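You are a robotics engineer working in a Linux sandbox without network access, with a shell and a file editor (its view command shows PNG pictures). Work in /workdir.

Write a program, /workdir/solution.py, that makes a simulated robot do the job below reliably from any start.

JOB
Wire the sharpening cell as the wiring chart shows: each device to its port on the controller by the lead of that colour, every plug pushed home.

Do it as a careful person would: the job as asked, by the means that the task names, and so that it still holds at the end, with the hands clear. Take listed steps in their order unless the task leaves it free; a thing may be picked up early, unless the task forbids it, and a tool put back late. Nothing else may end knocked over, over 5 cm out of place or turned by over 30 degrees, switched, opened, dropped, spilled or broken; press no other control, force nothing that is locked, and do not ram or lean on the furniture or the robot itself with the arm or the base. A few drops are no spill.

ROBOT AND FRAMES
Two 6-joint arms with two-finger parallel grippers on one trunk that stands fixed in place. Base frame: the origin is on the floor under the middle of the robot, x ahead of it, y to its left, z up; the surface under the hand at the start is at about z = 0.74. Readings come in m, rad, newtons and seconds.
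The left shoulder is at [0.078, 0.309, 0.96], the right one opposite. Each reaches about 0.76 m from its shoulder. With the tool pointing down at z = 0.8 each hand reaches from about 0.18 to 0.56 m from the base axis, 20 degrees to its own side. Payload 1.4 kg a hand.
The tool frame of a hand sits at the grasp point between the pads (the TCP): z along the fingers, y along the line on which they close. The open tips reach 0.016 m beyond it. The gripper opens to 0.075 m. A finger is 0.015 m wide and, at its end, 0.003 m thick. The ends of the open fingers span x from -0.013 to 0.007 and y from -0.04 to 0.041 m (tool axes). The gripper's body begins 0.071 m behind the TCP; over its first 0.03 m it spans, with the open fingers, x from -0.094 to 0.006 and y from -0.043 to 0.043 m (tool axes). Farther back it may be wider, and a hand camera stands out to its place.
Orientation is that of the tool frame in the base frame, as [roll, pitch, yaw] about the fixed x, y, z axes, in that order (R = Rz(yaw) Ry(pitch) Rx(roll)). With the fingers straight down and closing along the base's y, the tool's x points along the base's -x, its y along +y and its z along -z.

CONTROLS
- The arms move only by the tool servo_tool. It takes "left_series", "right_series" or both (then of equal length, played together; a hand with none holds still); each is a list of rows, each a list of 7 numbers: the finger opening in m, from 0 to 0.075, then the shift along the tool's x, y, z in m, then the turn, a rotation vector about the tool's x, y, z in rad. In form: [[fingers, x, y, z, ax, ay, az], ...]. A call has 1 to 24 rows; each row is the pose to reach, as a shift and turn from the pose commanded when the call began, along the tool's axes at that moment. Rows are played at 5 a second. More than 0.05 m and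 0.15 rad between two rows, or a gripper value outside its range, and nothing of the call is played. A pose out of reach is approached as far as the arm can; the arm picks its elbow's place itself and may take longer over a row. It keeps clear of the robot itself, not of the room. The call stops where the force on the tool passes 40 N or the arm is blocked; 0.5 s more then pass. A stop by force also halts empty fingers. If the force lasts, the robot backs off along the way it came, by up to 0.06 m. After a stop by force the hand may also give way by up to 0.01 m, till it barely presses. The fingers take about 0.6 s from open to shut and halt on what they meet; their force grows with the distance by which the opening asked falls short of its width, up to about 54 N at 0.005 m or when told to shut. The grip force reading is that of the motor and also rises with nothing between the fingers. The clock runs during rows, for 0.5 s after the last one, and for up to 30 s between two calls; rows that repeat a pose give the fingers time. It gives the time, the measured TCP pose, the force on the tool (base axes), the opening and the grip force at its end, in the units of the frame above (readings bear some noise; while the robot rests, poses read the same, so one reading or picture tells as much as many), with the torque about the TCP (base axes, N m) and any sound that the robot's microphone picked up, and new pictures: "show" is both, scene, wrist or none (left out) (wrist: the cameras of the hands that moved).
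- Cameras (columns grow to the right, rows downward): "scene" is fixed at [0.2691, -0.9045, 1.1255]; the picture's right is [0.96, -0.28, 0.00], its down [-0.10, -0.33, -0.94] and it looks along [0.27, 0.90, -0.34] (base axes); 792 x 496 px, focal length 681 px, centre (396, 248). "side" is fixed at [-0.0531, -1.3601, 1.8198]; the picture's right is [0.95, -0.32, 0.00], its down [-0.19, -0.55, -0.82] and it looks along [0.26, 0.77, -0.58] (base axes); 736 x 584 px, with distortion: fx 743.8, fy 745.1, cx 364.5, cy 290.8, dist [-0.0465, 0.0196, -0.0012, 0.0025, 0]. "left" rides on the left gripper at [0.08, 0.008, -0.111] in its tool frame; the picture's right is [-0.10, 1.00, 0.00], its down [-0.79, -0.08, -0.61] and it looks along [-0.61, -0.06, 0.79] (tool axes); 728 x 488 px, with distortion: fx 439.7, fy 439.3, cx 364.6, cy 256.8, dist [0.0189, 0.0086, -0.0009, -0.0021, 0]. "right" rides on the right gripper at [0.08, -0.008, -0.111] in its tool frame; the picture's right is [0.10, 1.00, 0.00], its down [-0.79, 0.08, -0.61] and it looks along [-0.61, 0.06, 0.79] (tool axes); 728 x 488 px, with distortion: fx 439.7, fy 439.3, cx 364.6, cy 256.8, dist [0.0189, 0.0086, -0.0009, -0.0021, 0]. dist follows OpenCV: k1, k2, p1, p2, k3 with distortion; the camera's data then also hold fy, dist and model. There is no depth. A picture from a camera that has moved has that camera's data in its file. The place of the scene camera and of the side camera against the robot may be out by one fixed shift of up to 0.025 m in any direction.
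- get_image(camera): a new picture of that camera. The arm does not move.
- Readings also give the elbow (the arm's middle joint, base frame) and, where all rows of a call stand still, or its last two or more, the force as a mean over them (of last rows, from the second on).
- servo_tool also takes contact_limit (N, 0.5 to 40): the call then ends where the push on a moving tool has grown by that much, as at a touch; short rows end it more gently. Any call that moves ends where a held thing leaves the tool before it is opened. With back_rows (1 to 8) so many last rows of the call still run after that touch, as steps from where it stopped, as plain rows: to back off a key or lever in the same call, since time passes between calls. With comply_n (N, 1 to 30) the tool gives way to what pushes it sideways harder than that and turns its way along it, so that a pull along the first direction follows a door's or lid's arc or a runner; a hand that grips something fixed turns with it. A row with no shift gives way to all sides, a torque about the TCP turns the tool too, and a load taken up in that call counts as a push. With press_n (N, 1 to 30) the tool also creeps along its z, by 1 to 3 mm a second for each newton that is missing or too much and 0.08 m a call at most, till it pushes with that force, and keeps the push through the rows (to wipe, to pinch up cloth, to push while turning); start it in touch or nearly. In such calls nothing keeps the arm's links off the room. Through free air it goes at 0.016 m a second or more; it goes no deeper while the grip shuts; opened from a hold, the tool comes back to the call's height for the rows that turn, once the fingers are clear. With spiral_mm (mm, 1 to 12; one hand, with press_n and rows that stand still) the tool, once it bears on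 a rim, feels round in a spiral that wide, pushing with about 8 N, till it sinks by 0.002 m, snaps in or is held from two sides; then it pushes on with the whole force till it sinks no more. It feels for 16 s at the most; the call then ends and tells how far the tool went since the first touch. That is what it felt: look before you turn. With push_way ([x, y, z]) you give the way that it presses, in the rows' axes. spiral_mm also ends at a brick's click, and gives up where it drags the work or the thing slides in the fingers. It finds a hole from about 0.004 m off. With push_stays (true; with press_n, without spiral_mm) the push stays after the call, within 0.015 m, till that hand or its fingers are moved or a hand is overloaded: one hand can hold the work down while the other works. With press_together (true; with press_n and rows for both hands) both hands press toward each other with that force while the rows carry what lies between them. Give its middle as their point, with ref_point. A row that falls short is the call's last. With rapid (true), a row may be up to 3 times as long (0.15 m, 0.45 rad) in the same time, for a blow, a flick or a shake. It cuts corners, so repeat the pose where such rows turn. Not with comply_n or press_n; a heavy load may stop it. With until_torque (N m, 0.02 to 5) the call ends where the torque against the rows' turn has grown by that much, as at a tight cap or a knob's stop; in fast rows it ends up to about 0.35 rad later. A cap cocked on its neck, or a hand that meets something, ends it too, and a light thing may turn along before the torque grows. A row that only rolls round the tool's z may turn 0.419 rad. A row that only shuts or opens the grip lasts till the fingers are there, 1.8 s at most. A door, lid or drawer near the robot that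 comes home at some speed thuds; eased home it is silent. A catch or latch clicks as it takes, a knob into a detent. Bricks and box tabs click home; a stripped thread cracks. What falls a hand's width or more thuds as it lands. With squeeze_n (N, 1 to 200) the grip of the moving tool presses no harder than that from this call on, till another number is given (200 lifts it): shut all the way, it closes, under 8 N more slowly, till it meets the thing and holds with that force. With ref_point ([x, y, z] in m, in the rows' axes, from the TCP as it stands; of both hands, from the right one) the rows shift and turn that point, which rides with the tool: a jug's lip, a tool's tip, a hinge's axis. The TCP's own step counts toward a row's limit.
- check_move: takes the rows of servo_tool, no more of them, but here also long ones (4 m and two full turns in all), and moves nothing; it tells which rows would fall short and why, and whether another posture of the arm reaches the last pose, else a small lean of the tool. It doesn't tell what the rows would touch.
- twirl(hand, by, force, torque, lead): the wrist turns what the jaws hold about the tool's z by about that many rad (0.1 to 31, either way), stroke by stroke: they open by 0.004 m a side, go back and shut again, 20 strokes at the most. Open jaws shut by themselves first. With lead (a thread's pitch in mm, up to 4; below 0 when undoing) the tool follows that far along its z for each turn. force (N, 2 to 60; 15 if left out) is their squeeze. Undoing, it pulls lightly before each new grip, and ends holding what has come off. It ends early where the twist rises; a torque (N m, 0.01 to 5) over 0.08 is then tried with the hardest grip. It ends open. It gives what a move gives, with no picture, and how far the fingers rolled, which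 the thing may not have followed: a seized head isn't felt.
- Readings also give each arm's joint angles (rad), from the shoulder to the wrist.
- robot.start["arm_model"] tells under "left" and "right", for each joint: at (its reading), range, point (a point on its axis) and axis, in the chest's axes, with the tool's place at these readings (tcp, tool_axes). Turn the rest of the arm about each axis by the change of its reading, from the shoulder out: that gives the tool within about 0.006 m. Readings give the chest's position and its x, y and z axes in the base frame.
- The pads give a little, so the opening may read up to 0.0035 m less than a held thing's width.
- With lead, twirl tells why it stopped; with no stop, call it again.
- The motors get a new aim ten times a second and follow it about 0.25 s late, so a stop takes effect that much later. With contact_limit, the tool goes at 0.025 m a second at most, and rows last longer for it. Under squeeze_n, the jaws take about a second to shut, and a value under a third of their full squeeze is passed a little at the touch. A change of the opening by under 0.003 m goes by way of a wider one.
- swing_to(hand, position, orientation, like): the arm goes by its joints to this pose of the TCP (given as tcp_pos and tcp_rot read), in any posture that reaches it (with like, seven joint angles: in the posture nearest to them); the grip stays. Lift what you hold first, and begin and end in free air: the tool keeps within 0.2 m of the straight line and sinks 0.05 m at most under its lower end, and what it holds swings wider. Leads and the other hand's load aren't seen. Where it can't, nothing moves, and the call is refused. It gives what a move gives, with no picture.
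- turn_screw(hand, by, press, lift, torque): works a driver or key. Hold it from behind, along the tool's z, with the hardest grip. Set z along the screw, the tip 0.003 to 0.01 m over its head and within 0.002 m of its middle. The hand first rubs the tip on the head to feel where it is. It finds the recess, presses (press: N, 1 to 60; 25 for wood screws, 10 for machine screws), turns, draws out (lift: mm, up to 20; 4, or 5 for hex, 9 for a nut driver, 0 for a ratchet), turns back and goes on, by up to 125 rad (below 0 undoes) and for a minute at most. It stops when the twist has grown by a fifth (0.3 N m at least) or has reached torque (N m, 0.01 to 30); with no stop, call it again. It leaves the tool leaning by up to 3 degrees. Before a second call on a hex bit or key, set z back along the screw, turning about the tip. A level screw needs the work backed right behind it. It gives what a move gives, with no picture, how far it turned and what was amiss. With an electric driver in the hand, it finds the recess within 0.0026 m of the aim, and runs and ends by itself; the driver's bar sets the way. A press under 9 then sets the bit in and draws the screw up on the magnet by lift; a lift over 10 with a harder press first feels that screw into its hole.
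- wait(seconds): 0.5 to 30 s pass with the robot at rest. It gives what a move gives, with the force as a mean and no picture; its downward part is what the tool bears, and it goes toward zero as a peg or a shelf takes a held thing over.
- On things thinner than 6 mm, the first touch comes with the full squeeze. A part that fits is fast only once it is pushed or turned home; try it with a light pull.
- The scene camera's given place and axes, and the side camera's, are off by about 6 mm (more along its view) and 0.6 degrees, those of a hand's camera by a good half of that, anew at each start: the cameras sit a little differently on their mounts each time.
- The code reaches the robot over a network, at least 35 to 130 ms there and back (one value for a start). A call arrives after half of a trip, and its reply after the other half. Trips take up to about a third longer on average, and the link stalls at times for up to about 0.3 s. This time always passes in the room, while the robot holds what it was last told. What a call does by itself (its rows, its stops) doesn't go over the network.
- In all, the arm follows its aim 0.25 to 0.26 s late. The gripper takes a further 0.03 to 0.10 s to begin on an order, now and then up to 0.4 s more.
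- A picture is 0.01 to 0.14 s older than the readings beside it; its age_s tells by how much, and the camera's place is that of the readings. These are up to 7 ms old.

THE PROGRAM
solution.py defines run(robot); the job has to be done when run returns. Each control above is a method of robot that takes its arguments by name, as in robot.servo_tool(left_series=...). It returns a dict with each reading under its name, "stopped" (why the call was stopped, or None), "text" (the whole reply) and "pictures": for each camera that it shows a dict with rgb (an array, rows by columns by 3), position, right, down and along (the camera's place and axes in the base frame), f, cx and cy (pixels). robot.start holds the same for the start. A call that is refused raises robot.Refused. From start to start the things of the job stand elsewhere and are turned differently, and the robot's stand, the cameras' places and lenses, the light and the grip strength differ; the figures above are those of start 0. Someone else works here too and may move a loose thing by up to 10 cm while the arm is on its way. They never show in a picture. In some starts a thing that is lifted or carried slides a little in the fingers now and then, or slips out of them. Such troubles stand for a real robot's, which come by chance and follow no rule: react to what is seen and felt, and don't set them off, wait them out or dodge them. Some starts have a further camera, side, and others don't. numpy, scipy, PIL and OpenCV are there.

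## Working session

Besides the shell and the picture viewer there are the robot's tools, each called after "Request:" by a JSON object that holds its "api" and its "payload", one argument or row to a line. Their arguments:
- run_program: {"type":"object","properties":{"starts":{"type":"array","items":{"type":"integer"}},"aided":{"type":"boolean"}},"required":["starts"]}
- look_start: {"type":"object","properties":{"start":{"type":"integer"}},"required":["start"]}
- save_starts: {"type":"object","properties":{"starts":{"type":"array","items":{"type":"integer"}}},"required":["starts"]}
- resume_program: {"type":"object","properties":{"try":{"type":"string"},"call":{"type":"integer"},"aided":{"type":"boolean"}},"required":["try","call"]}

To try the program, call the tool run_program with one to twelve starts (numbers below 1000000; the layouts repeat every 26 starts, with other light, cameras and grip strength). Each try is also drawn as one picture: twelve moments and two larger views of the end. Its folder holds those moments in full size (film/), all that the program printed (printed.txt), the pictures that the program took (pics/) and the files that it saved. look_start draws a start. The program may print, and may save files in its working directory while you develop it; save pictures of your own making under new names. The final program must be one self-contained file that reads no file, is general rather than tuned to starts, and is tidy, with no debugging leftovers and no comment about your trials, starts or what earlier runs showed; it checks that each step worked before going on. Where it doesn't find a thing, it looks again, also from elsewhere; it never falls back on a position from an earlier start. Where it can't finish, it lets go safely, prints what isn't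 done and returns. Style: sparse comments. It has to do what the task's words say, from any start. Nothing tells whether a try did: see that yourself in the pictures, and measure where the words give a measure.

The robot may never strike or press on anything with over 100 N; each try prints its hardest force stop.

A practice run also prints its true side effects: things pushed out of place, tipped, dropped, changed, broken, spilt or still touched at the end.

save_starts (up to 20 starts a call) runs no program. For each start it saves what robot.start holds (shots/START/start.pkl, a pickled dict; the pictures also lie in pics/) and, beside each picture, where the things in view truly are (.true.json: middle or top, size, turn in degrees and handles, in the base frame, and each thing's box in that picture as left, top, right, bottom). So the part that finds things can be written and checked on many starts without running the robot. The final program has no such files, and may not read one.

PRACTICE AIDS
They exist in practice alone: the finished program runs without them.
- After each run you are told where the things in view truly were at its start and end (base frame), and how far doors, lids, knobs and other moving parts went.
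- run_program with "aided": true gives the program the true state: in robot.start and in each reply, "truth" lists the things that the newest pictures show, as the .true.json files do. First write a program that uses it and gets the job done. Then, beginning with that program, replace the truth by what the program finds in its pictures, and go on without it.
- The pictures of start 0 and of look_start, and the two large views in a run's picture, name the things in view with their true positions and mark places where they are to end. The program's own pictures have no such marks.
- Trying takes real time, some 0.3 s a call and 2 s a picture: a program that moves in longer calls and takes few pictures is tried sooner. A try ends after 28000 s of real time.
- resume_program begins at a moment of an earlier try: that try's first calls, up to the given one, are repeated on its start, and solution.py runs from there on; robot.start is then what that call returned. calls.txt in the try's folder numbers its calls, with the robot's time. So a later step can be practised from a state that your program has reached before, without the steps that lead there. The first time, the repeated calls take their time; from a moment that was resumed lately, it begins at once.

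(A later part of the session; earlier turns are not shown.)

```bash
cd /workdir && cat src/h_hands.py
```

```text
def between_pads(H, colour, gap):
    """The pose that a plug takes between shut pads, given how far apart they stay."""
    phi, s = grip_of(H)
    R = turns(-EY, phi) @ H[:3, :3]
    before = np.arctan2(R[1, 0], R[0, 0])
    psi = (np.round(before / (5 * DEG)) + np.arange(-12, 13)) * 5 * DEG
    grips = held(phi, psi, 0.0)
    width = width_in(colour, grips)
    miss = np.abs(width - PAD_GIVE - gap) + (width > width_in(colour, H) + 0.002)
    best = ((miss / 0.0005) ** 2 + ((psi - before) / 0.45) ** 2 + 1.5 * (np.abs(np.sin(2 * psi)) > 0.1)).argmin()
    if miss[best] > 0.0016:
        raise Setback('the %s plug is not between the fingers' % colour)
    R = grips[best, :3, :3]
    return frame(R, apply(H, s * EZ) * [1, 0, 1] - s * R[:, 2])


def in_hand(arm, colour, depth=0.0006, tipping=0.005, suspect=False):
    """Looks how the plug sits in the fingers; depth and tipping tell how little is known of that."""
    expected = between_pads(arm.plug, colour, arm.gap)
    view = arm.look()
    ray = expected[:3, 3] - view.mount[:3, 3]
    B = frame(turns(EY, np.arctan2(ray[0], ray[2])), np.zeros(3))

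    def fit(slid, tipped, depth, tipping):
        H = frame(turns(EY, tipped), PAD) @ shifted(expected, slid * expected[:3, 2] - PAD)
        H, agree, disagree = fit_plug([view], colour, inv(B) @ H, [0.004, 0.0006, depth, 0.008, tipping, 0.008],
                                      [inv(B) @ view.mount])
        doubt = 5 * abs(slid) + 0.4 * abs(tipped) + 0.08 * bool(tipped)
        return (agree - disagree) / (agree + disagree + 0.05) - doubt, B @ H

    score, H = fit(0, 0, depth, tipping)
    displaced = norm((H - expected)[::2, 3]) > 0.0012 + 1.5 * depth
    if score < 0.6 or displaced:
        gone = lacking(view, colour, inv(view.mount) @ expected) > 0.1
        say('in hand: slid?', score, gripinfo(H), gone)  #D
        moves = [(0, k * 0.2) for k in (-3, -2, -1, 1, 2, 3) if gone or suspect]
        moves += [(k * 0.005, 0) for k in range(-2, 3) if gone or suspect or displaced or depth > 0.001]
        moved = max((fit(*move, 0.002, max(tipping, 0.025)) for move in moves),
                    key=lambda option: option[0], default=[0])
        if gone or moved[0] > (max(score, 0.55) if suspect else 0.65):
            score, H = moved
        else:
            # It is in its place, but its cable or the background blurs its outline.
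            say('in hand: blurred', moved[0])  #D
            score, H = 0.5, H if apart(H, expected)[0] < 0.0025 else expected
    say('in hand', arm.hand, gripinfo(arm.plug), '->', gripinfo(H), score, arm.gap, truthof(view, view.tool @ H, colour))  #D
    view.fitted = inv(view.mount) @ H
    dump('hand', [view], colour)  #D
    if score < 0.25:
        raise Setback('the %s plug is not seen in the fingers' % colour)
    arm.plug = H
    return view


def park(arm):
    T = frame(attitude(0, 25 * DEG), [0.3, 0.36 * arm.side, 1.04])
    if apart(arm.T, T)[0] > 0.03:
        arm.travel(T)


def fold(arm):
    """Shuts the empty fingers, which then hide less; they open again if they meet something."""
    if arm.opening > 0:
        arm.grip(0.0, 3)
        if arm.gap > 0.0008:
            say('FOLD caught', arm.gap)  #D
            arm.grip(0.05, 3)


def pick(arm, colour, plug, front):
    """Takes a loose plug by its front or its rear and lifts it."""
    def aim():
        cost, T, opening = picking(arm, plug, colour, front)
        if not np.isfinite(cost):
            raise Awkward('the %s plug is out of reach' % colour)
        say('aim', cost, gripinfo(inv(T) @ plug.pose), 'skew', np.arcsin(T[:3, 1] @ plug.pose[:3, 2]) / DEG, 'tilt', np.arcsin(T[2, 1]) / DEG, 'q2', arm.postures(T)[2])  #D
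        # The fingers stay shut down to this height, so that no cable that arches above gets between them.
        height = 0.021 + 0.016 * np.tan(min(np.arcsin(abs(plug.pose[2, 2])), 65 * DEG))
        if height > 0.05:
            arm.opening = opening
        return T, unit(EZ - T[2, 1] * T[:3, 1]), opening, height

    park(arm.other)
    fold(arm)
    T, up, opening, height = aim()
    try:
        arm.travel(T, short_by=0.055 * up)
        view = arm.look()
        plug = find_again(view, plug, colour, arm.room)
        dump('hover', view, colour, [inv(view.T) @ plug.pose] if plug else [])  #D
        if plug is None:
            raise Setback('the %s plug is no longer where it was' % colour)
        T, up, opening, height = aim()
        if apart(arm.T, T)[1] > 0.6:
            arm.travel(T, short_by=0.055 * up)
        arm.move(shifted(T, 0.055 * up), 0.015)
        arm.move(shifted(T, height * up), 0.012, 0.003)
        arm.grip(opening, 3)
        arm.move(shifted(T, 0.018 * up), 0.012, 0.002)
        view = arm.look()
        P, agree, disagree = fit_plug([view], colour, plug.pose, [0.004, 0.004, 0.004, 0.03, 0.03, 0.15])
        ray = P[:3, 3] - view.T[:3, 3]
        P = shifted(P, -ray / ray[2] * max(P[2, 3] - plug.pose[2, 3] - 0.001, 0))
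        dump('low', view, colour)  #D
        say('low', (P - plug.pose)[:3, 3] * 1e3, agree, disagree, truthof(view, P, colour))  #D
        if agree - 0.6 * disagree < 0.35:
            raise Setback('the %s plug is no longer where it was' % colour)
        T = P @ inv(plug.pose) @ T
        arm.move(shifted(T, 0.01 * up), 0.006, 0.0015)
        arm.move(T, 0.004)
        arm.settle(T, (0.0018, 0.0018, 0.0012), tries=2)
        arm.settle(T, 0.0035, tries=4)
        say('touch', (arm.T - T)[:3, 3] * 1e3, 'load', arm.load * 1e3)  #D
        if apart(arm.T, T)[0] > 0.006:
            raise Awkward('the fingers do not get down to the %s plug' % colour)
        H = inv(arm.T) @ P
        arm.grip(0.0, 4)
        say('shut', arm.hand, gripinfo(H), arm.gap, arm.reply['stopped'])  #D
        arm.plug = between_pads(H, colour, arm.gap)
    finally:
        arm.room.tried.append(T)
    lift_clear(arm, colour)


def lift_clear(arm, colour):
    """Lifts a plug that has just been gripped, and puts it back if another lead's cable comes up with it."""
    T = arm.T
    for rise, depth, tipping in ((0.04, 0.0015, 0.06), (0.035, 0.001, 0.02)):
        arm.withdraw(0, rise, 0.012)
        if not in_jaws(in_hand(arm, colour, depth, tipping), colour, arm.room) or len(arm.room.tried) > 5:
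            return
    arm.move(shifted(T, 0.004 * EZ), 0.01)
    let_go(arm)
    raise Setback('another cable is caught with the %s plug' % colour)


def taking(giver, colour, socket):
    """The grips by which the other hand may take a held plug, their costs, and the plug's poses when home."""
    taker = giver.other
    rear, rear_costs = rear_grips(colour)
    if grip_of(giver.plug)[1] > 0:
        grips, (costs, homes) = rear, insertion(taker, socket, colour, rear)
        costs = costs + rear_costs
    else:
        (grips, costs), homes = front_grips(colour), None
        later = insertion(giver, socket, colour, rear)[0] + rear_costs
        good = later < later.min() + 1.5
        costs = costs + [np.min(crowding(taker, G, giver, rear[good], colour) + later[good], initial=np.inf)
                         for G in grips]
    return grips, costs + crowding(giver, giver.plug, taker, grips, colour), homes


def take(giver, colour, P, G):
    """Brings a held plug to the pose P, where the other hand shuts on it with the grip G."""
    taker = giver.other
    giver.travel(P @ inv(giver.plug), 0.025)
    seen = in_hand(giver, colour)
    if crowding(giver, giver.plug, taker, G[None], colour)[0] > 7.5:
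        raise Setback('the %s plug has shifted in the fingers' % colour)
    P = giver.T @ giver.plug
    taker.opening = width_in(colour, G) + SPREAD + 0.012
    taker.travel(backed(P @ inv(G), 0.05))
    for back in (0.03, 0.012):
        taker.move(backed(P @ inv(G), back), 0.012, 0.002)
        view = taker.look()
        before = P  #D
        P = aligned(view, colour, P, 0.008 + 0.3 * back)
        camera = shifted(giver.T @ seen.mount, P[:3, 3] - (giver.T @ giver.plug)[:3, 3])
        Q, agree, disagree = fit_plug([view, seen], colour, P, [0.003] * 3 + [0.05] * 3, [view.T, camera])
        say('take', (inv(taker.T) @ Q - inv(taker.T) @ before)[:3, 3] * 1e3, np.degrees(apart(P, Q)[1]), agree, disagree, truthof(view, Q, colour))  #D
        dump('take', [view], colour)  #D
        if disagree > 0.45 * agree:
            raise Setback('the other hand does not make out the %s plug' % colour)
        P = Q
        taker.opening = width_in(colour, G) + SPREAD
    before = giver.T @ giver.plug
    taker.move(P @ inv(G), 0.005, 0.001)
    H = inv(taker.T) @ giver.T @ giver.plug @ inv(before) @ P
    say('at', (H - G)[:3, 3] * 1e3, 'giver moved', apart(giver.T @ giver.plug, before)[0] * 1e3, 'load', taker.load * 1e3)  #D
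    if apart(G, H)[0] > 0.0035:
        raise Setback('the hands did not meet to pass the %s plug' % colour)
    for squeeze, excess in ((10, 0.001), (200, 0.0003)):
        taker.grip(0.0, 6, squeeze_n=squeeze)
        say('squeeze', squeeze, (taker.gap - width_in(colour, G)) * 1e3)  #D
        if taker.gap > width_in(colour, G) + excess:
            taker.grip(taker.gap + SPREAD, 3, squeeze_n=200)
            raise Setback('the fingers caught more than the %s plug' % colour)
    taker.plug = between_pads(H, colour, taker.gap)


def hand_over(giver, colour, socket, spot, anchor):
    """Passes a plug to the other hand, which takes it by the free end."""
    taker, shun = giver.other, []
    while taker.plug is None:
        cost, P, G = meeting(giver, taker, *taking(giver, colour, socket), spot, anchor, shun)
        if not np.isfinite(cost) or len(shun) == 3:
            raise Setback('the hands cannot pass the %s plug' % colour)
        say('meet', giver.hand, cost, P[:3, 3], P[:3, 2], gripinfo(G), 'q2', giver.postures(P @ inv(giver.plug))[2], taker.postures(P @ inv(G))[2])  #D
        try:
            take(giver, colour, P, G)
        except Setback:
            say('RETAKE', sys.exc_info()[1])  #D
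            shun.append((P, G))
            if apart(taker.T, giver.T)[0] < 0.1:
                taker.grip(taker.gap + SPREAD if taker.opening == 0 else taker.opening, 3)
                taker.withdraw(0.05)
            park(taker)
            in_hand(giver, colour)
    giver.grip(giver.gap + SPREAD, 3)
    giver.plug = None
    giver.withdraw(0.03, pace=0.01)
    giver.withdraw(0.035, pace=0.02)
    park(giver)
    in_hand(taker, colour, 0.0025, 0.02)


def pin_at(arm, colour, R, place):
    """The tool's pose that puts the held plug's tip at a place, with the plug turned as R."""
    return frame(R, place - R @ pin_tip(colour)) @ inv(arm.plug)


def opening_of(socket, view, cal, level):
    """Where a picture shows a socket's opening, by the marks around it if it is hidden."""
    places = apply(cal.row, MARKS)
    marks = view.marks()
    pairs = match_marks(marks, places, 0.005)
    uv = view.project(cal.socket(socket))
    if len(pairs):
        weight = 1 / (np.linalg.norm(places[pairs[:, 0]] - cal.socket(socket), axis=1) + 0.015) ** 2
        uv = uv + np.average(marks[pairs[:, 1], :2] - view.project(places[pairs[:, 0]]), 0, weight)
    say('hole', list(SOCKETS).index(socket) in pairs[:, 0], len(pairs), uv - view.project(cal.socket(socket)))  #D
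    return view.on_level(uv, level)


def lower(arm, colour, R, place, within):
    """Lets the pin down on a place until it rests there, within so much, or is well below it; returns its offset."""
    tip, stalls = apply(arm.plug, pin_tip(colour)), 0
    T = pin_at(arm, colour, R, place + 0.004 * EZ)
    arm.move(T, 0.004)
    arm.settle(T, (within, within, 0.002), tip, 5)
    lowest, grit, load = apply(arm.T, tip)[2], arm.grit.copy(), arm.load
    trace = [(apply(arm.T, tip) - place) * 1e3]  #D
    for _ in range(16):
        arm.settle(pin_at(arm, colour, R, np.r_[place[:2], lowest - 0.0022 - 0.001 * min(stalls, 2)]), 0.0008, tip, 1)
        at = apply(arm.T, tip)
        stalls, lowest = (stalls + 1, lowest) if at[2] > lowest - 0.0006 else (0, at[2])
        # What stops the pin is not the joints' friction.
        arm.grit, arm.load = grit.copy(), load
        trace.append((at - place) * 1e3)  #D
        if stalls >= 3 and norm((at - place)[:2]) < within or stalls == 7 or lowest < place[2] - 0.006:
            break
    say('lower', *['%.1f,%.1f,%.1f' % tuple(t) for t in trace], 'load', load * 1e3, truthof(None, arm.T @ arm.plug, colour))  #D
    return at - place


def push_home(arm, colour, level):
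    """Presses the held plug down, harder step by step; returns whether it snapped home."""
    tip = apply(arm.plug, pin_tip(colour))
    depths, arm.springy = [level - apply(arm.T, tip)[2]], False
    trace = []  #D
    for force in (4, 8, 11, 14, 17, 20):
        if arm.snapped or force > 14 and depths[0] < 0.0015 and depths[-1] < 0.006 or arm.press(force, tip):
            break
        depths.append(level - apply(arm.T, tip)[2])
        # A plug that goes home hard and without a jump may have a cable under it.
        arm.springy = arm.snapped and force >= 14 and depths[-1] - depths[-2] < 0.0024
        trace.append('%d:%.1f' % (force, (apply(arm.T, tip)[2] - level) * 1e3))  #D
    if arm.snapped:
        arm.press(10, tip)
    arm.relax()
    say('push', *trace, 'relaxed', (apply(arm.T, tip)[2] - level) * 1e3, arm.snapped, truthof(None, arm.T @ arm.plug, colour))  #D
    return arm.snapped


def cable_by(view, colour, hole):
    """The direction in which a picture with the held plug shows a cable lying on the seat round a hole, or None."""
    steps = np.arange(-0.011, 0.011, 0.0005)
    spots = np.c_[tuple(grid(steps, steps, 0.0017))]
    others = (view.vivid & (silhouette(view, colour, view.fitted, 0.002) == 0)).astype(np.uint8)
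    # A cable that looks too thick hangs in the air, nearer to the camera.
    near = spots[sample(thinner(others, 0.0051 * view.scale(hole)), view.project(hole + spots)) > 0.5, :2]
    if len(near): say('cable by', len(near), np.sort(np.linalg.norm(near, axis=1))[:12:11] * 1e3)  #D
    if len(near) < 100 or (np.linalg.norm(near, axis=1) < PLUGS[colour][0][1]).sum() < 12:
        return None
    normal = np.linalg.eigh(np.cov(near.T))[1][:, 0]
    return np.r_[normal * np.copysign(1, near.mean(0) @ normal), 0]


def rake(arm, colour, R, hole, way):
    """Pushes a cable away from a socket with the held plug's pin."""
    start = hole + 0.007 * (np.cross(EZ, way) - way)
    turn, length = grid(np.arange(-1, 2) * 40 * DEG, (0.025, 0.035, 0.045))
    ends = pin_at(arm, colour, R, start + turns(EZ, turn) @ way * length[:, None] - 0.001 * EZ)
    cost = strain(arm, ends, arm.gap)[0] - 100 * length * np.cos(turn)
    say('RAKE', way, cost.min(), length[cost.argmin()])  #D
    if np.isfinite(cost.min()):
        arm.withdraw(0, 0.012)
        arm.move(pin_at(arm, colour, R, start + 0.012 * EZ), 0.01)
        lower(arm, colour, R, start, 0.003)
        arm.move(ends[cost.argmin()], 0.004)
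        arm.withdraw(0, 0.015)
        arm.move(pin_at(arm, colour, R, hole + 0.012 * EZ), 0.01)


def insert(arm, colour, socket):
    """One go at a socket with the held plug."""
    cal = arm.cal
    (cost,), (home,) = insertion(arm, socket, colour, arm.plug[None])
    say('insert', colour, socket, arm.hand, cost, 'q2', arm.postures(home @ inv(arm.plug))[2])  #D
    if not np.isfinite(cost):
        raise Setback('the %s plug is held badly for its socket' % colour)
    R = home[:3, :3]
    arm.room.tried.append(home @ inv(arm.plug))
    arm.travel(pin_at(arm, colour, R, cal.socket(socket) + 0.018 * EZ), 0.025)
    view = in_hand(arm, colour)
    if cal.learn(view):
        note_labels(view, arm.room)
    hole = opening_of(socket, view, cal, TOP)
    away = unit((hole - view.T[:3, 3]) * [1, 1, 0])
    # With the pin's tip resting beside the opening, one picture tells how far apart they are.
    offset = lower(arm, colour, R, hole + away * beside(colour), 0.002)
    if norm(offset[:2]) > 0.006 or offset[2] > 0.006:
        raise Setback('something holds the %s plug back' % colour)
    view = in_hand(arm, colour)
    level = np.clip(apply(arm.T @ arm.plug, pin_tip(colour))[2], TOP - 0.008, TOP + 0.008)
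    hole = opening_of(socket, view, cal, level)
    dump('socket', view, colour, marks=[hole])  #D
    way = cable_by(view, colour, hole)
    if way is not None:
        rake(arm, colour, R, hole, way)
    spots = np.c_[tuple(grid(np.arange(-6, 7) * 0.0005, np.arange(-6, 7) * 0.0005, 0))]
    chance, drift = np.exp(-((spots ** 2).sum(1) - 0.3 * (spots @ away) ** 2) / 0.002 ** 2), np.zeros(3)
    for _ in range(4):
        aim = spots[chance.argmax()] - drift
        arm.withdraw(0, level + 0.006 - apply(arm.T @ arm.plug, pin_tip(colour))[2])
        arm.snapped = False
        offset = lower(arm, colour, R, hole + aim, 0.0008) * [1, 1, 0]
        say('landed', (aim + offset) * 1e3, 'away', away)  #D
        if norm(offset) < 0.005 and push_home(arm, colour, level) or arm.snapped:
            return
        chance *= 1 - 0.9 * np.exp(-((spots - aim - offset) ** 2).sum(1) / 0.0015 ** 2)
        drift = np.clip(0.6 * offset, -0.002, 0.002)
    raise Setback('the %s plug did not go into %s' % (colour, socket))


def seat_plug(arm, colour, socket, spot, anchor):
    """Passes a held plug between the hands until one has it right, and puts it in; returns that arm."""
    for _ in range(3):
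        for _ in range(3):
            if insertion(arm, socket, colour, arm.plug[None])[0][0] < 12:
                break
            hand_over(arm, colour, socket, spot, anchor)
            arm = arm.other
        if attempt(insert, arm, colour, socket):
            return arm
        arm.withdraw(0, 0.03)
        in_hand(arm, colour, suspect=True)
    raise Setback('the %s plug does not go into %s' % (colour, socket))


def let_go(arm):
    """Opens the fingers and draws them up out of the cable's way."""
    arm.grip(max(arm.gap + RELEASE + PAD_GIVE, 0.016), 3)
    arm.plug = None
    arm.withdraw(0.02, 0.015, 0.01)
    arm.leave()
    arm.follow(arm.column(arm.q, 0.92), 0.02)
    arm.opening = 0.05
    arm.follow(arm.column(arm.q, 0.96), 0.01)


def lay_down(arm, colour, places, costs):
    """Lays the held plug on the table at one of some places."""
    k, yaw, lean = grid(np.arange(len(places)), np.arange(-90, 91, 15) * DEG, np.arange(-15, 46, 10) * DEG)
    T = frame(attitude(yaw, lean), places[k])
    P = T @ arm.plug
    low = np.minimum(apply(P, np.array([pin_tip(colour), -0.02 * EZ]))[..., 2].min(1) - 0.005, T[:, 2, 3] - 0.016)
    T = shifted(T, np.outer(TABLE + 0.002 - low, EZ))
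    cost = (costs[k] + strain(arm, T, 0.03)[0] + 3 * P[:, 2, 2] ** 2 + 0.5 * P[:, 0, 2]
            + 100 * np.maximum(arm.span(T) - 0.22, 0))
    T = T[cost.argmin()]
    say('lay down', T[:3, 3], cost.min())  #D
    arm.travel(T, 0.02, 0.02 * EZ)
    arm.move(T, 0.006)
    let_go(arm)


def catch(arm, T):
    """Takes a cable between the fingers at the pose T."""
    park(arm.other)
    arm.opening = TOWING
    arm.room.tried.append(T)
    arm.travel(T, 0.025, 0.025 * EZ)
    arm.move(shifted(T, 0.015 * EZ), 0.01, 0.002)
    arm.move(T, 0.005)
    arm.settle(T, (0.002, 0.002, 0.001), tries=2)
    arm.grip(0.0, 4)
    say('tow', arm.hand, T[:3, 3], (arm.T - T)[:3, 3] * 1e3, 'gap', arm.gap)  #D
    if not 0.0005 < arm.gap < 0.005:
        let_go(arm)
        raise Setback('the fingers did not catch the cable')


def tow(arm, plug, places, costs):
    """Carries a plug by its held cable to one of some places."""
    T = arm.T
    hanging = min(norm(T[:3, 3] - plug), 0.15)
    k, share, yaw, pitch = grid(np.arange(len(places)), (1.0, 0.75, 0.5), np.arange(-1, 2) * 30 * DEG,
                                np.arange(3) * 15 * DEG)
    shifts = (places[k] - plug) * [1, 1, 0] * share[:, None]
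    ends = T[:3, 3] + shifts + (TABLE + 0.02 + 0.1 * hanging - T[2, 3]) * EZ
    goals = frame(turns(-EY, pitch) @ turns(EZ, yaw) @ T[:3, :3], ends)
    cost = (costs[k] + strain(arm, goals, TOWING)[0] + 4 * (1 - share) + 8 * short(np.linalg.norm(shifts, axis=1), 0.08)
            + yaw ** 2 + pitch ** 2 + 10 * short(arm.room.clearance(np.insert(ends - 0.016 * EZ, 3, 0, axis=1)), 0.05))
    if arm.room.anchor is not None:
        cost += 60 * np.maximum(np.linalg.norm(ends - arm.room.anchor, axis=1) - min(0.32 - 1.2 * hanging, 0.22), 0)
    say('tow to', ends[cost.argmin()], cost.min(), share[cost.argmin()], yaw[cost.argmin()], pitch[cost.argmin()])  #D
    if np.isfinite(cost.min()):
        arm.travel(goals[cost.argmin()], 0.02, 0.025 * EZ, TOP + 0.05 + 0.5 * hanging)
        arm.move(goals[cost.argmin()], 0.006)
    let_go(arm)
```

```bash
cd /workdir && cat src/i_job.py; cat src/d_room.py
```

```text
# For the right or left hand: places from which to look for the controller, then poses in the row's frame.
FIRST_LOOKS = [(0.33, 0.05, 0.97, 10), (0.27, 0.14, 1.0, 10), (0.25, 0.0, 0.97, -5), (0.38, 0.0, 0.97, 10),
               (0.25, -0.04, 0.97, 10), (0.3, 0.08, 0.97, 0), (0.36, 0.14, 0.97, 10), (0.42, 0.08, 0.97, 10)]
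LATER_LOOKS = [(0.02, 0.0, 0.9, -25, 25, 0), (-0.03, -0.04, 0.93, -30, 10, -20), (0.0, 0.05, 0.88, 10, 15, 15),
               (0.0, 0.14, 0.95, -60, 0, 0), (-0.03, 0.28, 0.94, 0, 10, 0)]
PATIENCE = 5000
AROUND = np.array([[1, 0, 0], [0, 1, 0], [-1, 0, 0], [0, -1, 0]])
# Where to look for a lost plug, from the middle between its lead's sockets.
SEARCH = np.array([[0.17, 0, 0], [0.2, 0.17, 0], [0.2, -0.17, 0], [0, 0.08, 0], [0, -0.08, 0], [0.05, 0.3, 0],
                   [0.05, -0.3, 0]]) + (TABLE - TOP) * EZ


def distinct(places):
    kept = []
    for place in places:
        if all(norm(place - other) > 0.04 for other in kept):
            kept.append(place)
    return kept


class Job:
    def __init__(self, robot):
        start, hands = robot.start, ('left', 'right')
        chains = {hand: Chain(start['arm_model'][hand], np.round(start['chest position'], 3)) for hand in hands}
        views = {hand: View(start['pictures'][hand]) for hand in hands}
        self.cal = Calibration(chains, {hand: inv(chain.fk(chain.q0)) @ views[hand].T
                                        for hand, chain in chains.items()})
        for hand, view in views.items():
            self.cal.learn_tips(hand, view)
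        self.room = Room(self.cal)
        self.arms = [Arm(robot, hand, chain, self.room) for hand, chain in chains.items()]
        self.arms[0].other, self.arms[1].other = self.arms[::-1]
        self.wiring, self.springy, self.seen = {}, {}, {colour: [] for colour in PLUGS}

    def study(self, arm, T):
        """Calibrates an arm on a picture from a pose; returns how many marks it showed."""
        if not attempt(arm.travel, T):
            return 0
        view = arm.look()
        self.cal.learn_tips(arm.hand, view)
        count = self.cal.learn(view)
        if count:
            note_labels(view, self.room)
        dump('survey', view, 'red', [])  #D
        return count

    def survey(self):
        """Finds the row of boxes and calibrates both arms on it."""
        for arm in self.arms:
            park(arm)
        for arm in self.arms[::-1]:
            if not any(self.study(arm, frame(attitude(-20 * DEG * arm.side, lean * DEG), [x, y * arm.side, z]))
                       for x, y, z, lean in FIRST_LOOKS):
                raise Setback('the controller was not found')
            for x, y, z, yaw, lean, side in LATER_LOOKS:
                ahead, aside = grid((0, 0.03, -0.03), (0, 0.04, 0.08, 0.12, 0.16))
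                places = np.c_[x + ahead, (y + aside) * arm.side, z + 0 * aside]
                poses = frame(attitude(arm.side * yaw * DEG, lean * DEG, arm.side * side * DEG),
                              apply(self.cal.row, places))
                q = arm.postures(poses)
                cost = effort(arm, q) + 20 * np.hypot(ahead, aside)
                cost[arm.clearance(np.nan_to_num(q)) < 0.015] = np.inf
                if np.isfinite(cost.min()):
                    self.study(arm, poses[cost.argmin()])
            park(arm)
        say('survey', self.cal.place, list(self.cal.tips), len(self.cal.sights))  #D

    def look_at(self, targets, distance, earlier=(), slant=0.0):
        """Looks at some places with the hand that sees them best, from another side than earlier pictures did."""
        centre = np.mean(targets, axis=0)
        earlier = [view for view in earlier if view.inside(view.project(centre), 20)]
        shun = [unit(centre - view.T[:3, 3]) for view in earlier]
        for _ in range(3):
            options = []
            for arm in self.arms:
                cost, T = viewpoint(arm, np.array(targets), distance, shun, slant)
                options.append((cost + sum(view.hand != arm.hand for view in earlier[-1:]) + apart(arm.T, T)[0],
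                                arm, T))
            cost, arm, T = cheapest(options)
            if not np.isfinite(cost):
                break
            attempt(park, arm.other)
            if attempt(arm.travel, T):
                fold(arm)
                return arm.look()
            shun.append(unit(centre - apply(T, arm.camera)))
        return None

    def learn_wiring(self):
        """Reads the chart until two pictures agree on every lead; after five looks one clear picture will do."""
        views, readings = [], Counter()
        for k in range(10):
            middle = self.room.chart + (0 if readings else (0, 0.12, 0, -0.12)[k % 4])
            targets = on_chart(self.cal, *grid(middle + np.linspace(-0.17, 0.17, 5), (0.12, 0.18, 0.245)))
            view = self.look_at(targets, (0.46, 0.5, 0.42)[k % 3], views[-2:], 65 * DEG)
            if view is not None:
                views.append(view)
                readings.update(read_chart(view, self.room).items())
                dump('chart', view, 'red', [])  #D
                say('chart', view.hand, view.T[:3, 3], sorted(readings.values()), self.room.chart)  #D
            wiring = {colour: ends for (colour, ends), count in readings.most_common()[::-1] if count > (k < 5)}
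            if len(set(sum(wiring.values(), ()))) == 2 * len(PLUGS):
                self.wiring = wiring
                say('wiring', self.wiring)  #D
                return
        raise Setback('the wiring chart could not be read')

    def order(self):
        """Looks over the table; returns the leads' colours: those that lie on others first, then by the inner ports."""
        above = set()
        for side in (-1, 1):
            targets = [apply(self.cal.row, [x, side * y, TABLE]) for x in (0.14, 0.23, 0.32) for y in (0, 0.17, 0.34)]
            view = self.look_at(targets, 0.4)
            if view is not None:
                dump('over', view, 'red', [])  #D
                above |= overlaps(view, self.room)
                for colour, places in self.seen.items():
                    places += [view.on_level(uv, TABLE + 0.006) for uv in blobs(view, colour, self.room)]
        order, left = [], sorted(self.wiring, key=lambda colour: (abs(SOCKETS[self.wiring[colour][0]]), colour))
        while left:
            order.append(min(left, key=lambda colour: sum((other, colour) in above for other in left)))
            left.remove(order[-1])
        say('order', order, above, {c: len(distinct(p)) for c, p in self.seen.items()})  #D
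        return order

    def open_sockets(self, colour):
        return [name for name in self.wiring[colour] if name not in self.room.plugged]

    def middle(self, colour):
        return np.mean([self.cal.socket(name) for name in self.wiring[colour]], axis=0)

    def find(self, colour):
        """A lead's loose plugs."""
        count = len(self.open_sockets(colour))
        seen = distinct(self.seen[colour])
        search = seen[count:] + list(self.middle(colour) + SEARCH)
        targets = seen[:count] or [search.pop(0)]
        views, plugs, hints, chased = [], [], [], []
        for k in range(12):
            spread = 0.025 if hints or count == 2 else 0.07
            view = self.look_at([place + spread * way for place in targets for way in AROUND], 0.27, views)
            if view is not None:
                views.append(view)
                hints = find_plugs(views, colour, self.room, plugs)
                dump('find', view, colour, [inv(view.T) @ plug.pose for plug in plugs])  #D
                say('find', colour, k, view.hand, [fmt(plug.pose[:3, 3]) for plug in plugs], len(hints), truths(colour))  #D
            if len(plugs) >= count or plugs and k >= 2:
                break
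            chased += targets
            hints = [place for place in hints if sum(norm(place - other) < 0.04 for other in chased) < 3]
            targets = distinct(hints + (targets if hints and k == 0 else []))[:count - len(plugs)]
            if not targets and view is not None:
                targets = [place for place in cable_end(view, colour, self.room, self.middle(colour))
                           if all(norm(place - other) > 0.06 for other in chased)]
            if not targets and not search:
                break
            targets = targets or [search.pop(0)]
        self.seen[colour] = [plug.pose[:3, 3] for plug in plugs]
        if not plugs:
            raise Awkward('no loose %s plug is in sight' % colour)
        return plugs

    def plan(self, colour, plugs, limit):
        """Which plug goes to which socket, which arm picks it up, and whether by its front."""
        sockets, (grips, costs) = self.open_sockets(colour), rear_grips(colour)
        fits = {(arm, name): min((insertion(arm, name, colour, grips)[0] + costs).min(), 15)
                for arm in self.arms for name in sockets}
        options = []
        for plug, arm, front in product(plugs, self.arms, (True, False)):
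            cost = picking(arm, plug, colour, front)[0]
            # The port comes first: nothing tall stands by it that the cable could wind round.
            options += [(cost + fits[arm.other if front else arm, name] + 6 * (name != self.wiring[colour][0])
                         + 18 * abs(plug.pose[1, 3] - self.cal.socket(name)[1]), plug, name, arm, front)
                        for name in sockets if cost < limit]
            say('  option', plug.pose[:3, 3], arm.hand, front, cost, [round(fits[arm.other if front else arm, name], 1) for name in sockets])  #D
        if not options:
            raise Awkward('the %s plug lies badly for the hands' % colour)
        cost, plug, socket, arm, front = cheapest(options)  #D
        say('plan', colour, socket, cost, plug.pose[:3, 3], plug.pose[:3, 2], arm.hand, 'front' if front else 'rear')  #D
        return cheapest(options)[1:]

    def connect(self, colour, limit):
        """Puts one loose plug of a lead in one of its sockets, unless picking it up costs more than a limit."""
        room = self.room
        ends = [self.cal.socket(name) + 0.06 * EZ for name in self.wiring[colour] if name in room.plugged]
        room.anchor, room.bow = ends[0] if ends else None, None
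        plugs = self.find(colour)
        plug, socket, arm, front = self.plan(colour, plugs, limit)
        others = [other.pose for other in plugs if other is not plug]
        anchor = (ends + [apply(P, TAIL) for P in others + [plug.pose]])[0]
        spot = np.r_[(plug.pose[:2, 3] + self.cal.socket(socket)[:2]) / 2, 0.91]
        pick(arm, colour, plug, front)
        # A cable keeps its curve, so the plug's roll decides where the lead's other end comes to lie.
        outward = unit(EX + 0.7 * unit((anchor - self.cal.socket(socket)) * [1, 1, 0]))
        if others:
            room.bow = unit((others[0] - plug.pose)[:3, 3] @ (arm.T @ arm.plug)[:3, :3] * [1, 1, 0]), outward
        job_save(self, colour=colour, socket=socket, hand=arm.hand, spot=spot, anchor=anchor)  #D
        arm = seat_plug(arm, colour, socket, spot, anchor)
        axes = (arm.T @ arm.plug)[:3, :3]
        room.plugged[socket] = Seat(colour, np.arctan2(-axes[0, 1], axes[1, 1]))
        self.springy[socket] = arm.springy
        room.tried.clear()
        self.seen[colour] = [] if ends else [self.cal.socket(socket) + 0.17 * outward + (TABLE - TOP) * EZ]
        say('DONE', colour, socket, '' if room.bow is None else axes @ room.bow[0])  #D
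        let_go(arm)

    def places_for(self, colour, others=()):
        seen = [place for other, places in self.seen.items() if other != colour for place in places]
        return free_places(self.middle(colour), seen + list(others))

    def shift(self, colour, behind):
        """Moves a lead's loose plug out into the open by its cable; a lost one is sought before or behind the boxes."""
        seated = [self.cal.socket(name) - 0.04 * EX for name in self.wiring[colour]
                  if behind and name in self.room.plugged]
        centre = (self.seen[colour] + seated + [self.middle(colour) + SEARCH[0] / 2])[0]
        views, cable = [], []
        for k in range(7):
            views += filter(None, [self.look_at(centre + np.vstack([0.08 * AROUND, 0.01 * AROUND]), 0.3, views,
                                                min(k, 1) * 0.5)])
            dump('tow', views[-1], colour, [])  #D
            if len(views) > 3:
                cable = lead_points(views, colour, self.room, centre)
                if (np.linalg.norm(cable - centre, axis=1) < 0.08).sum() > 100:
                    break
        if len(cable) < 20:
            raise Setback('the %s cable is not in sight' % colour)
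        others = np.vstack([lead_points(views, other, self.room, centre) for other in PLUGS if other != colour])
        plug = centre if self.seen[colour] else max(cable, key=lambda point: norm(point - self.middle(colour)))
        for _ in range(2):
            cost, T, arm = cheapest([(*towing(arm, cable, others, plug), arm) for arm in self.arms])
            say('shift', colour, plug, len(views), len(cable), len(others), cost)  #D
            if cost < 30 and attempt(catch, arm, T):
                tow(arm, plug, *self.places_for(colour, others))
                self.seen[colour] = [plug + (arm.T - T)[:3, 3] * [1, 1, 0], *self.seen[colour][1:], plug]
                return
        raise Setback('the %s cable is out of reach' % colour)

    def retire(self, arm, colour):
        if arm.plug is not None:
            lay_down(arm, colour, *self.places_for(colour))
            self.seen[colour].insert(0, np.r_[arm.T[:2, 3], TABLE])
        park(arm)

    def recover(self, colour):
        """Lays down what a hand still holds and takes both hands away."""
        holder = next((arm for arm in self.arms if arm.plug is not None and arm.gap > 0.0015), None)
        arms = sorted(self.arms, key=lambda arm: arm is holder)
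        for arm in arms:
            if arm is not holder:
                arm.plug = None
                if arm.T[2, 3] < 1.0:
                    arm.grip(max(arm.opening, arm.gap + RELEASE), 3)
                    arm.withdraw(0.02, 0.02)
        for _ in range(4):
            arms = [arm for arm in arms if not attempt(self.retire, arm, colour)]
            for arm in arms:
                if arm.plug is None:
                    fold(arm)
                arm.withdraw(0.015, 0.025)
        if holder is not None and holder.plug is not None:
            let_go(holder)

    def inspect(self, strict=False):
        """Counts plugs as loose that are not seen home in their sockets and, if strict, those that felt springy."""
        self.room.popped = False
        for group in (DEVICES[:2], PORTS, DEVICES[2:]):
            readings, views = {name: [] for name in group if name in self.room.plugged}, []
            doubted = list(readings)
            while doubted and len(views) < 4:
                view = self.look_at([self.cal.socket(name) + 0.015 * EZ for name in doubted], 0.24, views, 40 * DEG)
                if view is None:
                    break
                views.append(view)
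                self.cal.learn(view)
                for name in doubted:
                    readings[name].append(seat_gap(view, name, self.room))
                doubted = [name for name in doubted if not is_home(readings[name], False)]
                dump('check', view, 'red', [])  #D
            for name, heights in readings.items():
                if strict and self.springy[name] or heights and name in doubted and not is_home(heights, True):
                    say('NOT SEATED', name, 'springy' * self.springy[name])  #D
                    self.seen[self.room.plugged.pop(name).colour].insert(0, self.cal.socket(name))

    def lay(self, colour):
        """Connects both ends of a lead, trying again after setbacks."""
        setbacks, shifts, awkward = 0, 0, False
        while self.open_sockets(colour) and setbacks < 7 and self.arms[0].reply['time_s'] < PATIENCE:
            try:
                job_save(self, colour=colour)  #D
                if self.room.popped:
                    self.inspect()
                if awkward:
                    shifts, awkward = shifts + 1, False
                    self.shift(colour, shifts % 2)
                self.connect(colour, 8 + 4 * shifts)
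                setbacks = shifts = 0
            except TROUBLE as setback:
                say('SETBACK', colour, setback, '' if isinstance(setback, Setback) else 'CRASH ' + traceback.format_exc()[-900:].replace('\n', '|'))  #D
                setbacks += 1
                awkward = isinstance(setback, Awkward) or setbacks % 3 == 0
                self.recover(colour)

    def wire(self):
        self.survey()
        self.learn_wiring()
        order = self.order()
        for k in range(5):
            for colour in order:
                attempt(self.lay, colour)
            attempt(self.inspect, k < 2)
            if not any(self.open_sockets(colour) for colour in order):
                break


def run(robot):
    robot = Spy(robot)  #D
    job = Job(robot)
    try:
        job.wire()
    except TROUBLE as trouble:
        print('Stopped early: %s.' % trouble)
    attempt(job.recover, None)
    missing = [(colour, socket) for colour in job.wiring for socket in job.open_sockets(colour)]
    for colour, socket in missing:
        print('Not done: the %s lead is not plugged into socket "%s".' % (colour, socket))
    if not job.wiring:
        print('Not done: no lead is plugged in.')
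    elif not missing:
        print('All four leads are plugged in.')
    say('END', TIMES)  #D
PAD = np.array([0.001, 0, 0.0095])
PAD_GIVE = 0.0011
CRUISE, ARCH = 0.915, 0.137
# The boxes, what stands on them, the wall and the door's lever, in the row's frame: x from, x to, y from, y to, top.
FIXTURES = np.array([[-0.032, 0.048, -0.13, 0.13, TOP]]
                    + [[-0.035, 0.085, y - 0.0425, y + 0.0425, TOP] for y in (0.32, 0.2, -0.2, -0.32)]
                    + [[0.038, 0.08, -0.219, -0.181, 0.871], [0.035, 0.08, -0.35, -0.29, 0.795],
                       [0.05, 0.07, 0.175, 0.225, 0.815], [0.043, 0.088, 0.3, 0.34, 0.857],
                       [0.029, 0.05, 0.307, 0.333, 0.839], [-1.0, 1.0, 0.62, 1.0, 2.0], [-0.4, -0.17, 0.57, 1.0, 1.1]])
STAND = np.array([-1.0, 0.168, -0.43, 0.43, 0.853])
CHART_FOOT, CHART_HALF = 0.335, 0.225
CHART_FACE, CHART_UP = unit([-0.30, 0, 0.155]), unit([0.155, 0, 0.30])


def held(phi, psi, s):
    """A plug's pose in the tool: tipped by phi from the fingers' way, rolled by psi, gripped s ahead of its middle."""
    R = turns(EY, phi) @ turns(EZ, psi)
    return frame(R, PAD - np.asarray(s)[..., None] * R[..., :3, 2])


def grip_of(H):
    """The tipping angle of a held plug, and where along it the pads lie."""
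    return float(np.arctan2(H[0, 2], H[2, 2])), float((PAD - H[:3, 3]) @ H[:3, 2])


def finger_balls(opening, depths):
    balls = []
    for depth in depths:
        r = (0.003 + 0.25 * depth) / 2
        flat, sloped = 0.006 - r, -0.003 - 0.75 * depth + 1.25 * r
        for x in np.linspace(flat, sloped, 3 if depth < 0.03 else 4):
            balls += [[x, way * (opening / 2 + r), 0.016 - depth, r] for way in (-1, 1)]
    return balls


@lru_cache(256)
def hand_balls(side, opening, fine=False):
    """Spheres (x, y, z, radius) that stand for a hand, in its tool frame."""
    depths = ((0.0018, 0.0045, 0.008, 0.012, 0.017, 0.023, 0.031, 0.041, 0.053, 0.067, 0.08) if fine
              else (0.0018, 0.011, 0.025, 0.045, 0.07))
    body = [[x, y, -0.086, 0.019] for x in (-0.078, -0.044, -0.01) for y in (-0.03, 0, 0.03)]
    return np.array(finger_balls(opening, depths) + body + [
        [-0.044, 0, -0.125, 0.037], [-0.044, 0, -0.166, 0.05], [0.005, 0, -0.135, 0.016], [0.042, 0, -0.125, 0.014],
        [0.08, 0.008 * side, -0.111, 0.021]])


def hand_lumps(side):
    return np.array([[-0.005, 0, -0.005, 0.022], [-0.025, 0, -0.04, 0.038], [-0.044, 0, -0.09, 0.066],
                     [-0.044, 0, -0.166, 0.052], [0.03, 0, -0.128, 0.025], [0.08, 0.008 * side, -0.111, 0.023]])


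def placed(T, balls):
    centres = apply(T, balls[:, :3])
    return np.concatenate([centres, np.broadcast_to(balls[:, 3:], centres.shape[:-1] + (1,))], -1)


def gaps(a, b):
    """Distances between all spheres of two sets."""
    square = ((a[..., :3] ** 2).sum(-1)[..., None] + (b[..., :3] ** 2).sum(-1)[..., None, :]
              - 2 * a[..., :3] @ np.swapaxes(b[..., :3], -1, -2))
    return np.sqrt(np.maximum(square, 0)) - a[..., 3:] - b[..., None, :, 3]


Seat = namedtuple('Seat', 'colour yaw')


class Room:
    """What the hands must keep clear of."""

    def __init__(self, cal):
        self.cal, self.chart = cal, 0.0
        self.plugged, self.labels, self.tried, self.popped = {}, {}, [], False
        # Of the lead in hand: its seated end, and the way its cable should curve, in the plug's and the room's axes.
        self.anchor = self.bow = None

    def blocks(self, plugs=True):
        if self.cal.place is None:
            return np.array([STAND, [0.2, 1.0, -1.0, 1.0, 0.87]])
        plugs = [[-0.009, 0.009, SOCKETS[name] - 0.009, SOCKETS[name] + 0.009, TOP + 0.045]
                 for name in self.plugged if plugs]
        return np.vstack([np.vstack([FIXTURES] + plugs) + np.r_[np.repeat(self.cal.place, 2), 0], STAND])

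    def laid(self, besides):
        """The colours of the other leads that are fast in a socket."""
        return {seat.colour for seat in self.plugged.values()} - {besides}

    def under_arch(self, places):
        """How deep places lie in the space that a lead may arch over when both its ends are seated."""
        depth = np.full(np.shape(places)[:-1], -1.0)
        for (a, first), (b, second) in combinations(self.plugged.items(), 2):
            if first.colour == second.colour:
                x, y, z = np.moveaxis(places - (self.cal.socket(a) + self.cal.socket(b)) / 2, -1, 0)
                depth = np.where(np.abs(y) < abs(SOCKETS[a] - SOCKETS[b]) / 2 + 0.03,
                                 ARCH - np.hypot(x, z - 0.025), depth)
        return depth

    def clearance(self, balls):
        """How far each sphere is from the things on the table, the stand and the wall."""
        x, y, z, r = np.moveaxis(balls, -1, 0)
        nearest = np.full(x.shape, 1.0)
        for x0, x1, y0, y1, top in self.blocks():
            dx, dy, dz = np.maximum(x0 - x, x - x1), np.maximum(y0 - y, y - y1), z - top
            outside = np.sqrt(np.maximum(dx, 0) ** 2 + np.maximum(dy, 0) ** 2 + np.maximum(dz, 0) ** 2)
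            nearest = np.minimum(nearest, outside + np.minimum(np.maximum(np.maximum(dx, dy), dz), 0))
        if self.cal.place is not None:
            x, y = x - self.cal.place[0], y - self.cal.place[1]
            face = (x - CHART_FOOT) * CHART_FACE[0] + (z - TABLE) * CHART_FACE[2]
            nearest = np.minimum(nearest, np.maximum(np.maximum(face, z - 1.05), np.abs(y - self.chart) - CHART_HALF))
        return nearest - r

    def level(self, place):
        """The height of what lies under a place."""
        x0, x1, y0, y1, top = self.blocks().T
        under = (x0 < place[0]) & (place[0] < x1) & (y0 < place[1]) & (place[1] < y1) & (top <= TOP)
        return TOP if under.any() else TABLE
```

```bash
cd /workdir && ls runs | tail -30; d=$(ls -d runs/046*1048*); echo $d; ls $d; wc -l $d/calls.txt; grep -n -i "stop" $d/calls.txt | cut -c1-400
```

```text
044_start1031
044_start1032
044_start1033
044_start1034
044_start1035
044_start1036
045_start1037
045_start1038
045_start1039
045_start1040
045_start1041
045_start1042
045_start1043
045_start1044
045_start1045
045_start1046
045_start1047
045_start1056
046_start1048
046_start1049
046_start1050
046_start1051
046_start1052
046_start1053
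046_start1054
046_start1055
046_start1057
046_start1058
046_start1059
046_start1060
runs/046_start1048
calls.txt
film
film.png
pics
printed.txt
solution.py
1048 runs/046_start1048/calls.txt
```

```bash
cd /workdir && cat src/x_dev.py; cat build.py; cat tmp/near.py; nproc; free -g; df -h /workdir
```

```text
import pickle, time, sys, traceback
TIMES={}
np.set_printoptions(precision=3,suppress=True,linewidth=200)
NUM=[0]; LOG=[]
def show(v): return (255*np.clip(v.rgb*.75,0,1)**.8).astype(np.uint8)
def fmt(a):
    if isinstance(a,(float,np.floating)): return '%.4g'%a if abs(a)<.1 else '%.2f'%a
    if isinstance(a,np.ndarray) and a.dtype.kind=='f': return '('+' '.join(('%.3f' if np.abs(a).max()<1.001 else '%.1f')%x for x in a.ravel())+')'
    return str(a)
def say(*a):
    t=CALLS[0] if 'CALLS' in globals() else 0
    with open('log.txt','a') as f: f.write('%4d '%t+' '.join(fmt(x) for x in a)+'\n')
def gripinfo(H):
    phi,s=grip_of(H); R=turns(-EY,phi)@H[:3,:3]; off=(PAD-H[:3,3])@np.cross(EY,H[:3,2])
    return '[phi %.1f psi %.0f s %.1f off %.1f y %.1f]'%(phi/DEG,np.arctan2(R[1,0],R[0,0])/DEG,s*1e3,off*1e3,H[1,3]*1e3)
def draw_plug(im,v,colour,C,col=(255,0,255)):
    half,pin,_=PLUGS[colour]
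    p,n,rad=plug_outline(v,colour,C); P=apply(C,p); uv=v.pixels(P)+n*(rad*v.f[0]/P[:,2])[:,None]
    for u in np.vstack([uv,v.pixels(apply(C,[[0,0,half[2]+pin]]))]):
        if v.inside(u,1): im[int(round(u[1])),int(round(u[0]))]=col
    return im
def crop(im,u,r=90,k=2):
    return cv2.resize(cv2.getRectSubPix(im,(2*r,2*r),(float(round(u[0]))+.5,float(round(u[1]))+.5)),None,fx=k,fy=k,interpolation=cv2.INTER_NEAREST)
def put(n,im): cv2.imwrite(n+'.jpg',im[...,::-1],[1,93])
def dump(tag,views,colour,Cs=None,marks=()):
    n='d%04d_%s'%(CALLS[0],tag)
    with open('views.pkl','ab') as f: pickle.dump((tag,colour,Cs,[{k:getattr(v,k,None) for k in ('call','hand','T','tool','mount','fitted','q','way','hands')} for v in (views if isinstance(views,list) else [views])]),f)
    if Cs is not None:
        im=show(views)
        for C in Cs:
            try: draw_plug(im,views,colour,C)
            except Exception: pass
        return put(n,im)
    o=[]
    for v in views if isinstance(views,list) else [views]:
        im=show(v)
        try:
            draw_plug(im,v,colour,v.fitted)
            for m in marks:
                u=np.round(v.project(m)).astype(int)
                if v.inside(u,1): im[u[1],u[0]]=(0,255,255)
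            o.append(crop(im,np.clip(v.project(marks[0])+[0,30] if len(marks) else v.pixels(v.fitted[:3,3]),90,v.size-90)))
        except Exception: o.append(cv2.resize(im,(360,360)))
    put(n,np.hstack(o))
UP={}; VERBOSE=[0]; TRUTH=[None]; CALLS=[0]
def truthof(view,P,colour):
    T=TRUTH[0]
    if not T: return ''
    T=[t for t in (T['things'] if isinstance(T,dict) else T) if t['name']==colour+' plug']
    if not T: return ''
    half,pin,_=PLUGS[colour]; c=apply(P,[0,0,pin/2-.005])
    t=min(T,key=lambda t:norm(t['centre']-c))
    return 'TRUE %s tilt %s yaw %s'%(fmt((c-t['centre'])*1e3),t.get('tilt'),t.get('yaw'))
def truths(colour):
    T=TRUTH[0]
    if not T: return ''
    return 'TRUE '+' '.join('%s t%s y%s z%s'%(t['centre'],t.get('tilt'),t.get('yaw'),t.get('foot_top_z')) for t in (T['things'] if isinstance(T,dict) else T) if t['name']==colour+' plug')
T0=time.time()
class Spy:
    def __init__(s,robot): s.r=robot; s.start=robot.start; s.Refused=robot.Refused
    def __getattr__(s,n):
        def f(**k):
            t0=time.time()
            try: r=getattr(s.r,n)(**k)
            except s.Refused as e: say('   ! REFUSED',n,str(e)[:150]); raise
            CALLS[0]+=1; TIMES[n]=round(TIMES.get(n,0)+time.time()-t0,1); TIMES['cpu']=round(time.process_time()); TIMES['sim']=r.get('time_s'); TIMES['wall']=round(time.time()-T0)
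            if r.get('truth'):
                TRUTH[0]=T=r['truth']
                for t in (T['things'] if isinstance(T,dict) else T):
                    if t['name'].endswith(' plug') and t.get('tilt',90)<15 and .78<t['centre'][2]<.789:
                        key=(t['name'][0],min(UP,key=lambda k:abs(k[1]-t['centre'][1])+(k[0]!=t['name'][0]),default=(0,9))[1])
                        if key not in UP or abs(key[1]-t['centre'][1])>.01: key=(t['name'][0],t['centre'][1])
                        now=round((t['centre'][2]-(.782 if key[0] in 'yg' else .784))*1e3)
                        if UP.get(key)!=now: say('  UP',key[0],key[1],now,'tilt',t.get('tilt'))
                        UP[key]=now
            ex={a[:22]:str(b)[:110] for a,b in r.items() if 'out of reach' in a or 'sound' in a or 'heard' in a or 'micro' in a}
            if ex or r.get('stopped'): say('   !',n,r.get('stopped'),ex)
            return r
        return f
def job_save(job,name=None,**kw):
    rs=[a.robot for a in job.arms]
    for a in job.arms: a.robot=None; a.reply={k:v for k,v in a.reply.items() if k!='pictures'}
    d=lambda o:{k:v for k,v in o.__dict__.items()}
    S=dict(cal={k:v for k,v in d(job.cal).items() if k!='chains'},chains={h:d(c) for h,c in job.cal.chains.items()},room=dict(labels=job.room.labels,tried=job.room.tried,anchor=job.room.anchor,bow=job.room.bow,plugged={k:tuple(v) for k,v in job.room.plugged.items()}),
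        arms=[{k:v for k,v in d(a).items() if k not in('chain','cal','room','other')} for a in job.arms],job={k:v for k,v in d(job).items() if k not in('cal','room','arms','robot')},calls=CALLS[0],kw=kw)
    pickle.dump(S,open(name or 's%04d.pkl'%CALLS[0],'wb'))
    for a,r in zip(job.arms,rs): a.robot=r
def job_load(robot,name):
    S=pickle.load(open(name,'rb'))
    def mk(C,d): o=C.__new__(C); o.__dict__.update(d); return o
    job=mk(Job,S['job']); job.robot=robot; job.cal=mk(Calibration,S['cal']); job.cal.chains={h:mk(Chain,c) for h,c in S['chains'].items()}
    job.room=mk(Room,{'anchor':None,'bow':None,'popped':False,'chart':0.0,'labels':{},**S['room']}); job.room.cal=job.cal; job.room.plugged={k:Seat(*v) for k,v in job.room.plugged.items()}; job.arms=[mk(Arm,{'load':np.zeros(6),'camera':hand_lumps(a['side'])[-1,:3],**a}) for a in S['arms']]
    for a,b in zip(job.arms,job.arms[::-1]): a.robot,a.chain,a.cal,a.room,a.other=robot,job.cal.chains[a.hand],job.cal,job.room,b
    CALLS[0]=S['calls']; return job,S['kw']
import sys,glob,re
final='--final' in sys.argv
files=[a for a in sys.argv[1:] if a[0]!='-']
files=sorted(glob.glob('/workdir/src/[a-w]_*.py'))+([] if final else ['/workdir/src/x_dev.py'])+files
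s='\n\n'.join(open(f).read().rstrip('\n')+'\n' for f in files)
if final: s=''.join(l for l in s.splitlines(True) if not l.rstrip().endswith('#D'))
open('/workdir/solution.py','w').write(s)
import sys,glob,subprocess
run=sys.argv[1]; out=sys.argv[2]; a,b=int(sys.argv[3]),int(sys.argv[4])
C=[l.split() for l in open(f'runs/{run}/calls.txt')]
calls=[int(c[0]) for c in C if c[-1]=='get_image']
files=sorted((f for f in glob.glob(f'runs/{run}/pics/*.png') if '/000_' not in f),key=lambda f:int(f.split('/')[-1].split('_')[0]))
sel=[(c,f) for c,f in zip(calls,files) if a<=c<=b]
print([(c,f.split('/')[-1]) for c,f in sel])
subprocess.run(['python3','m.py',out,'4','2000']+[f for _,f in sel])
2
               total        used        free      shared  buff/cache   available
Mem:               3           0           3           0           0           3
Swap:              0           0           0
Filesystem      Size  Used Avail Use% Mounted on
/dev/vda        252G   12G   70G  15% /
```

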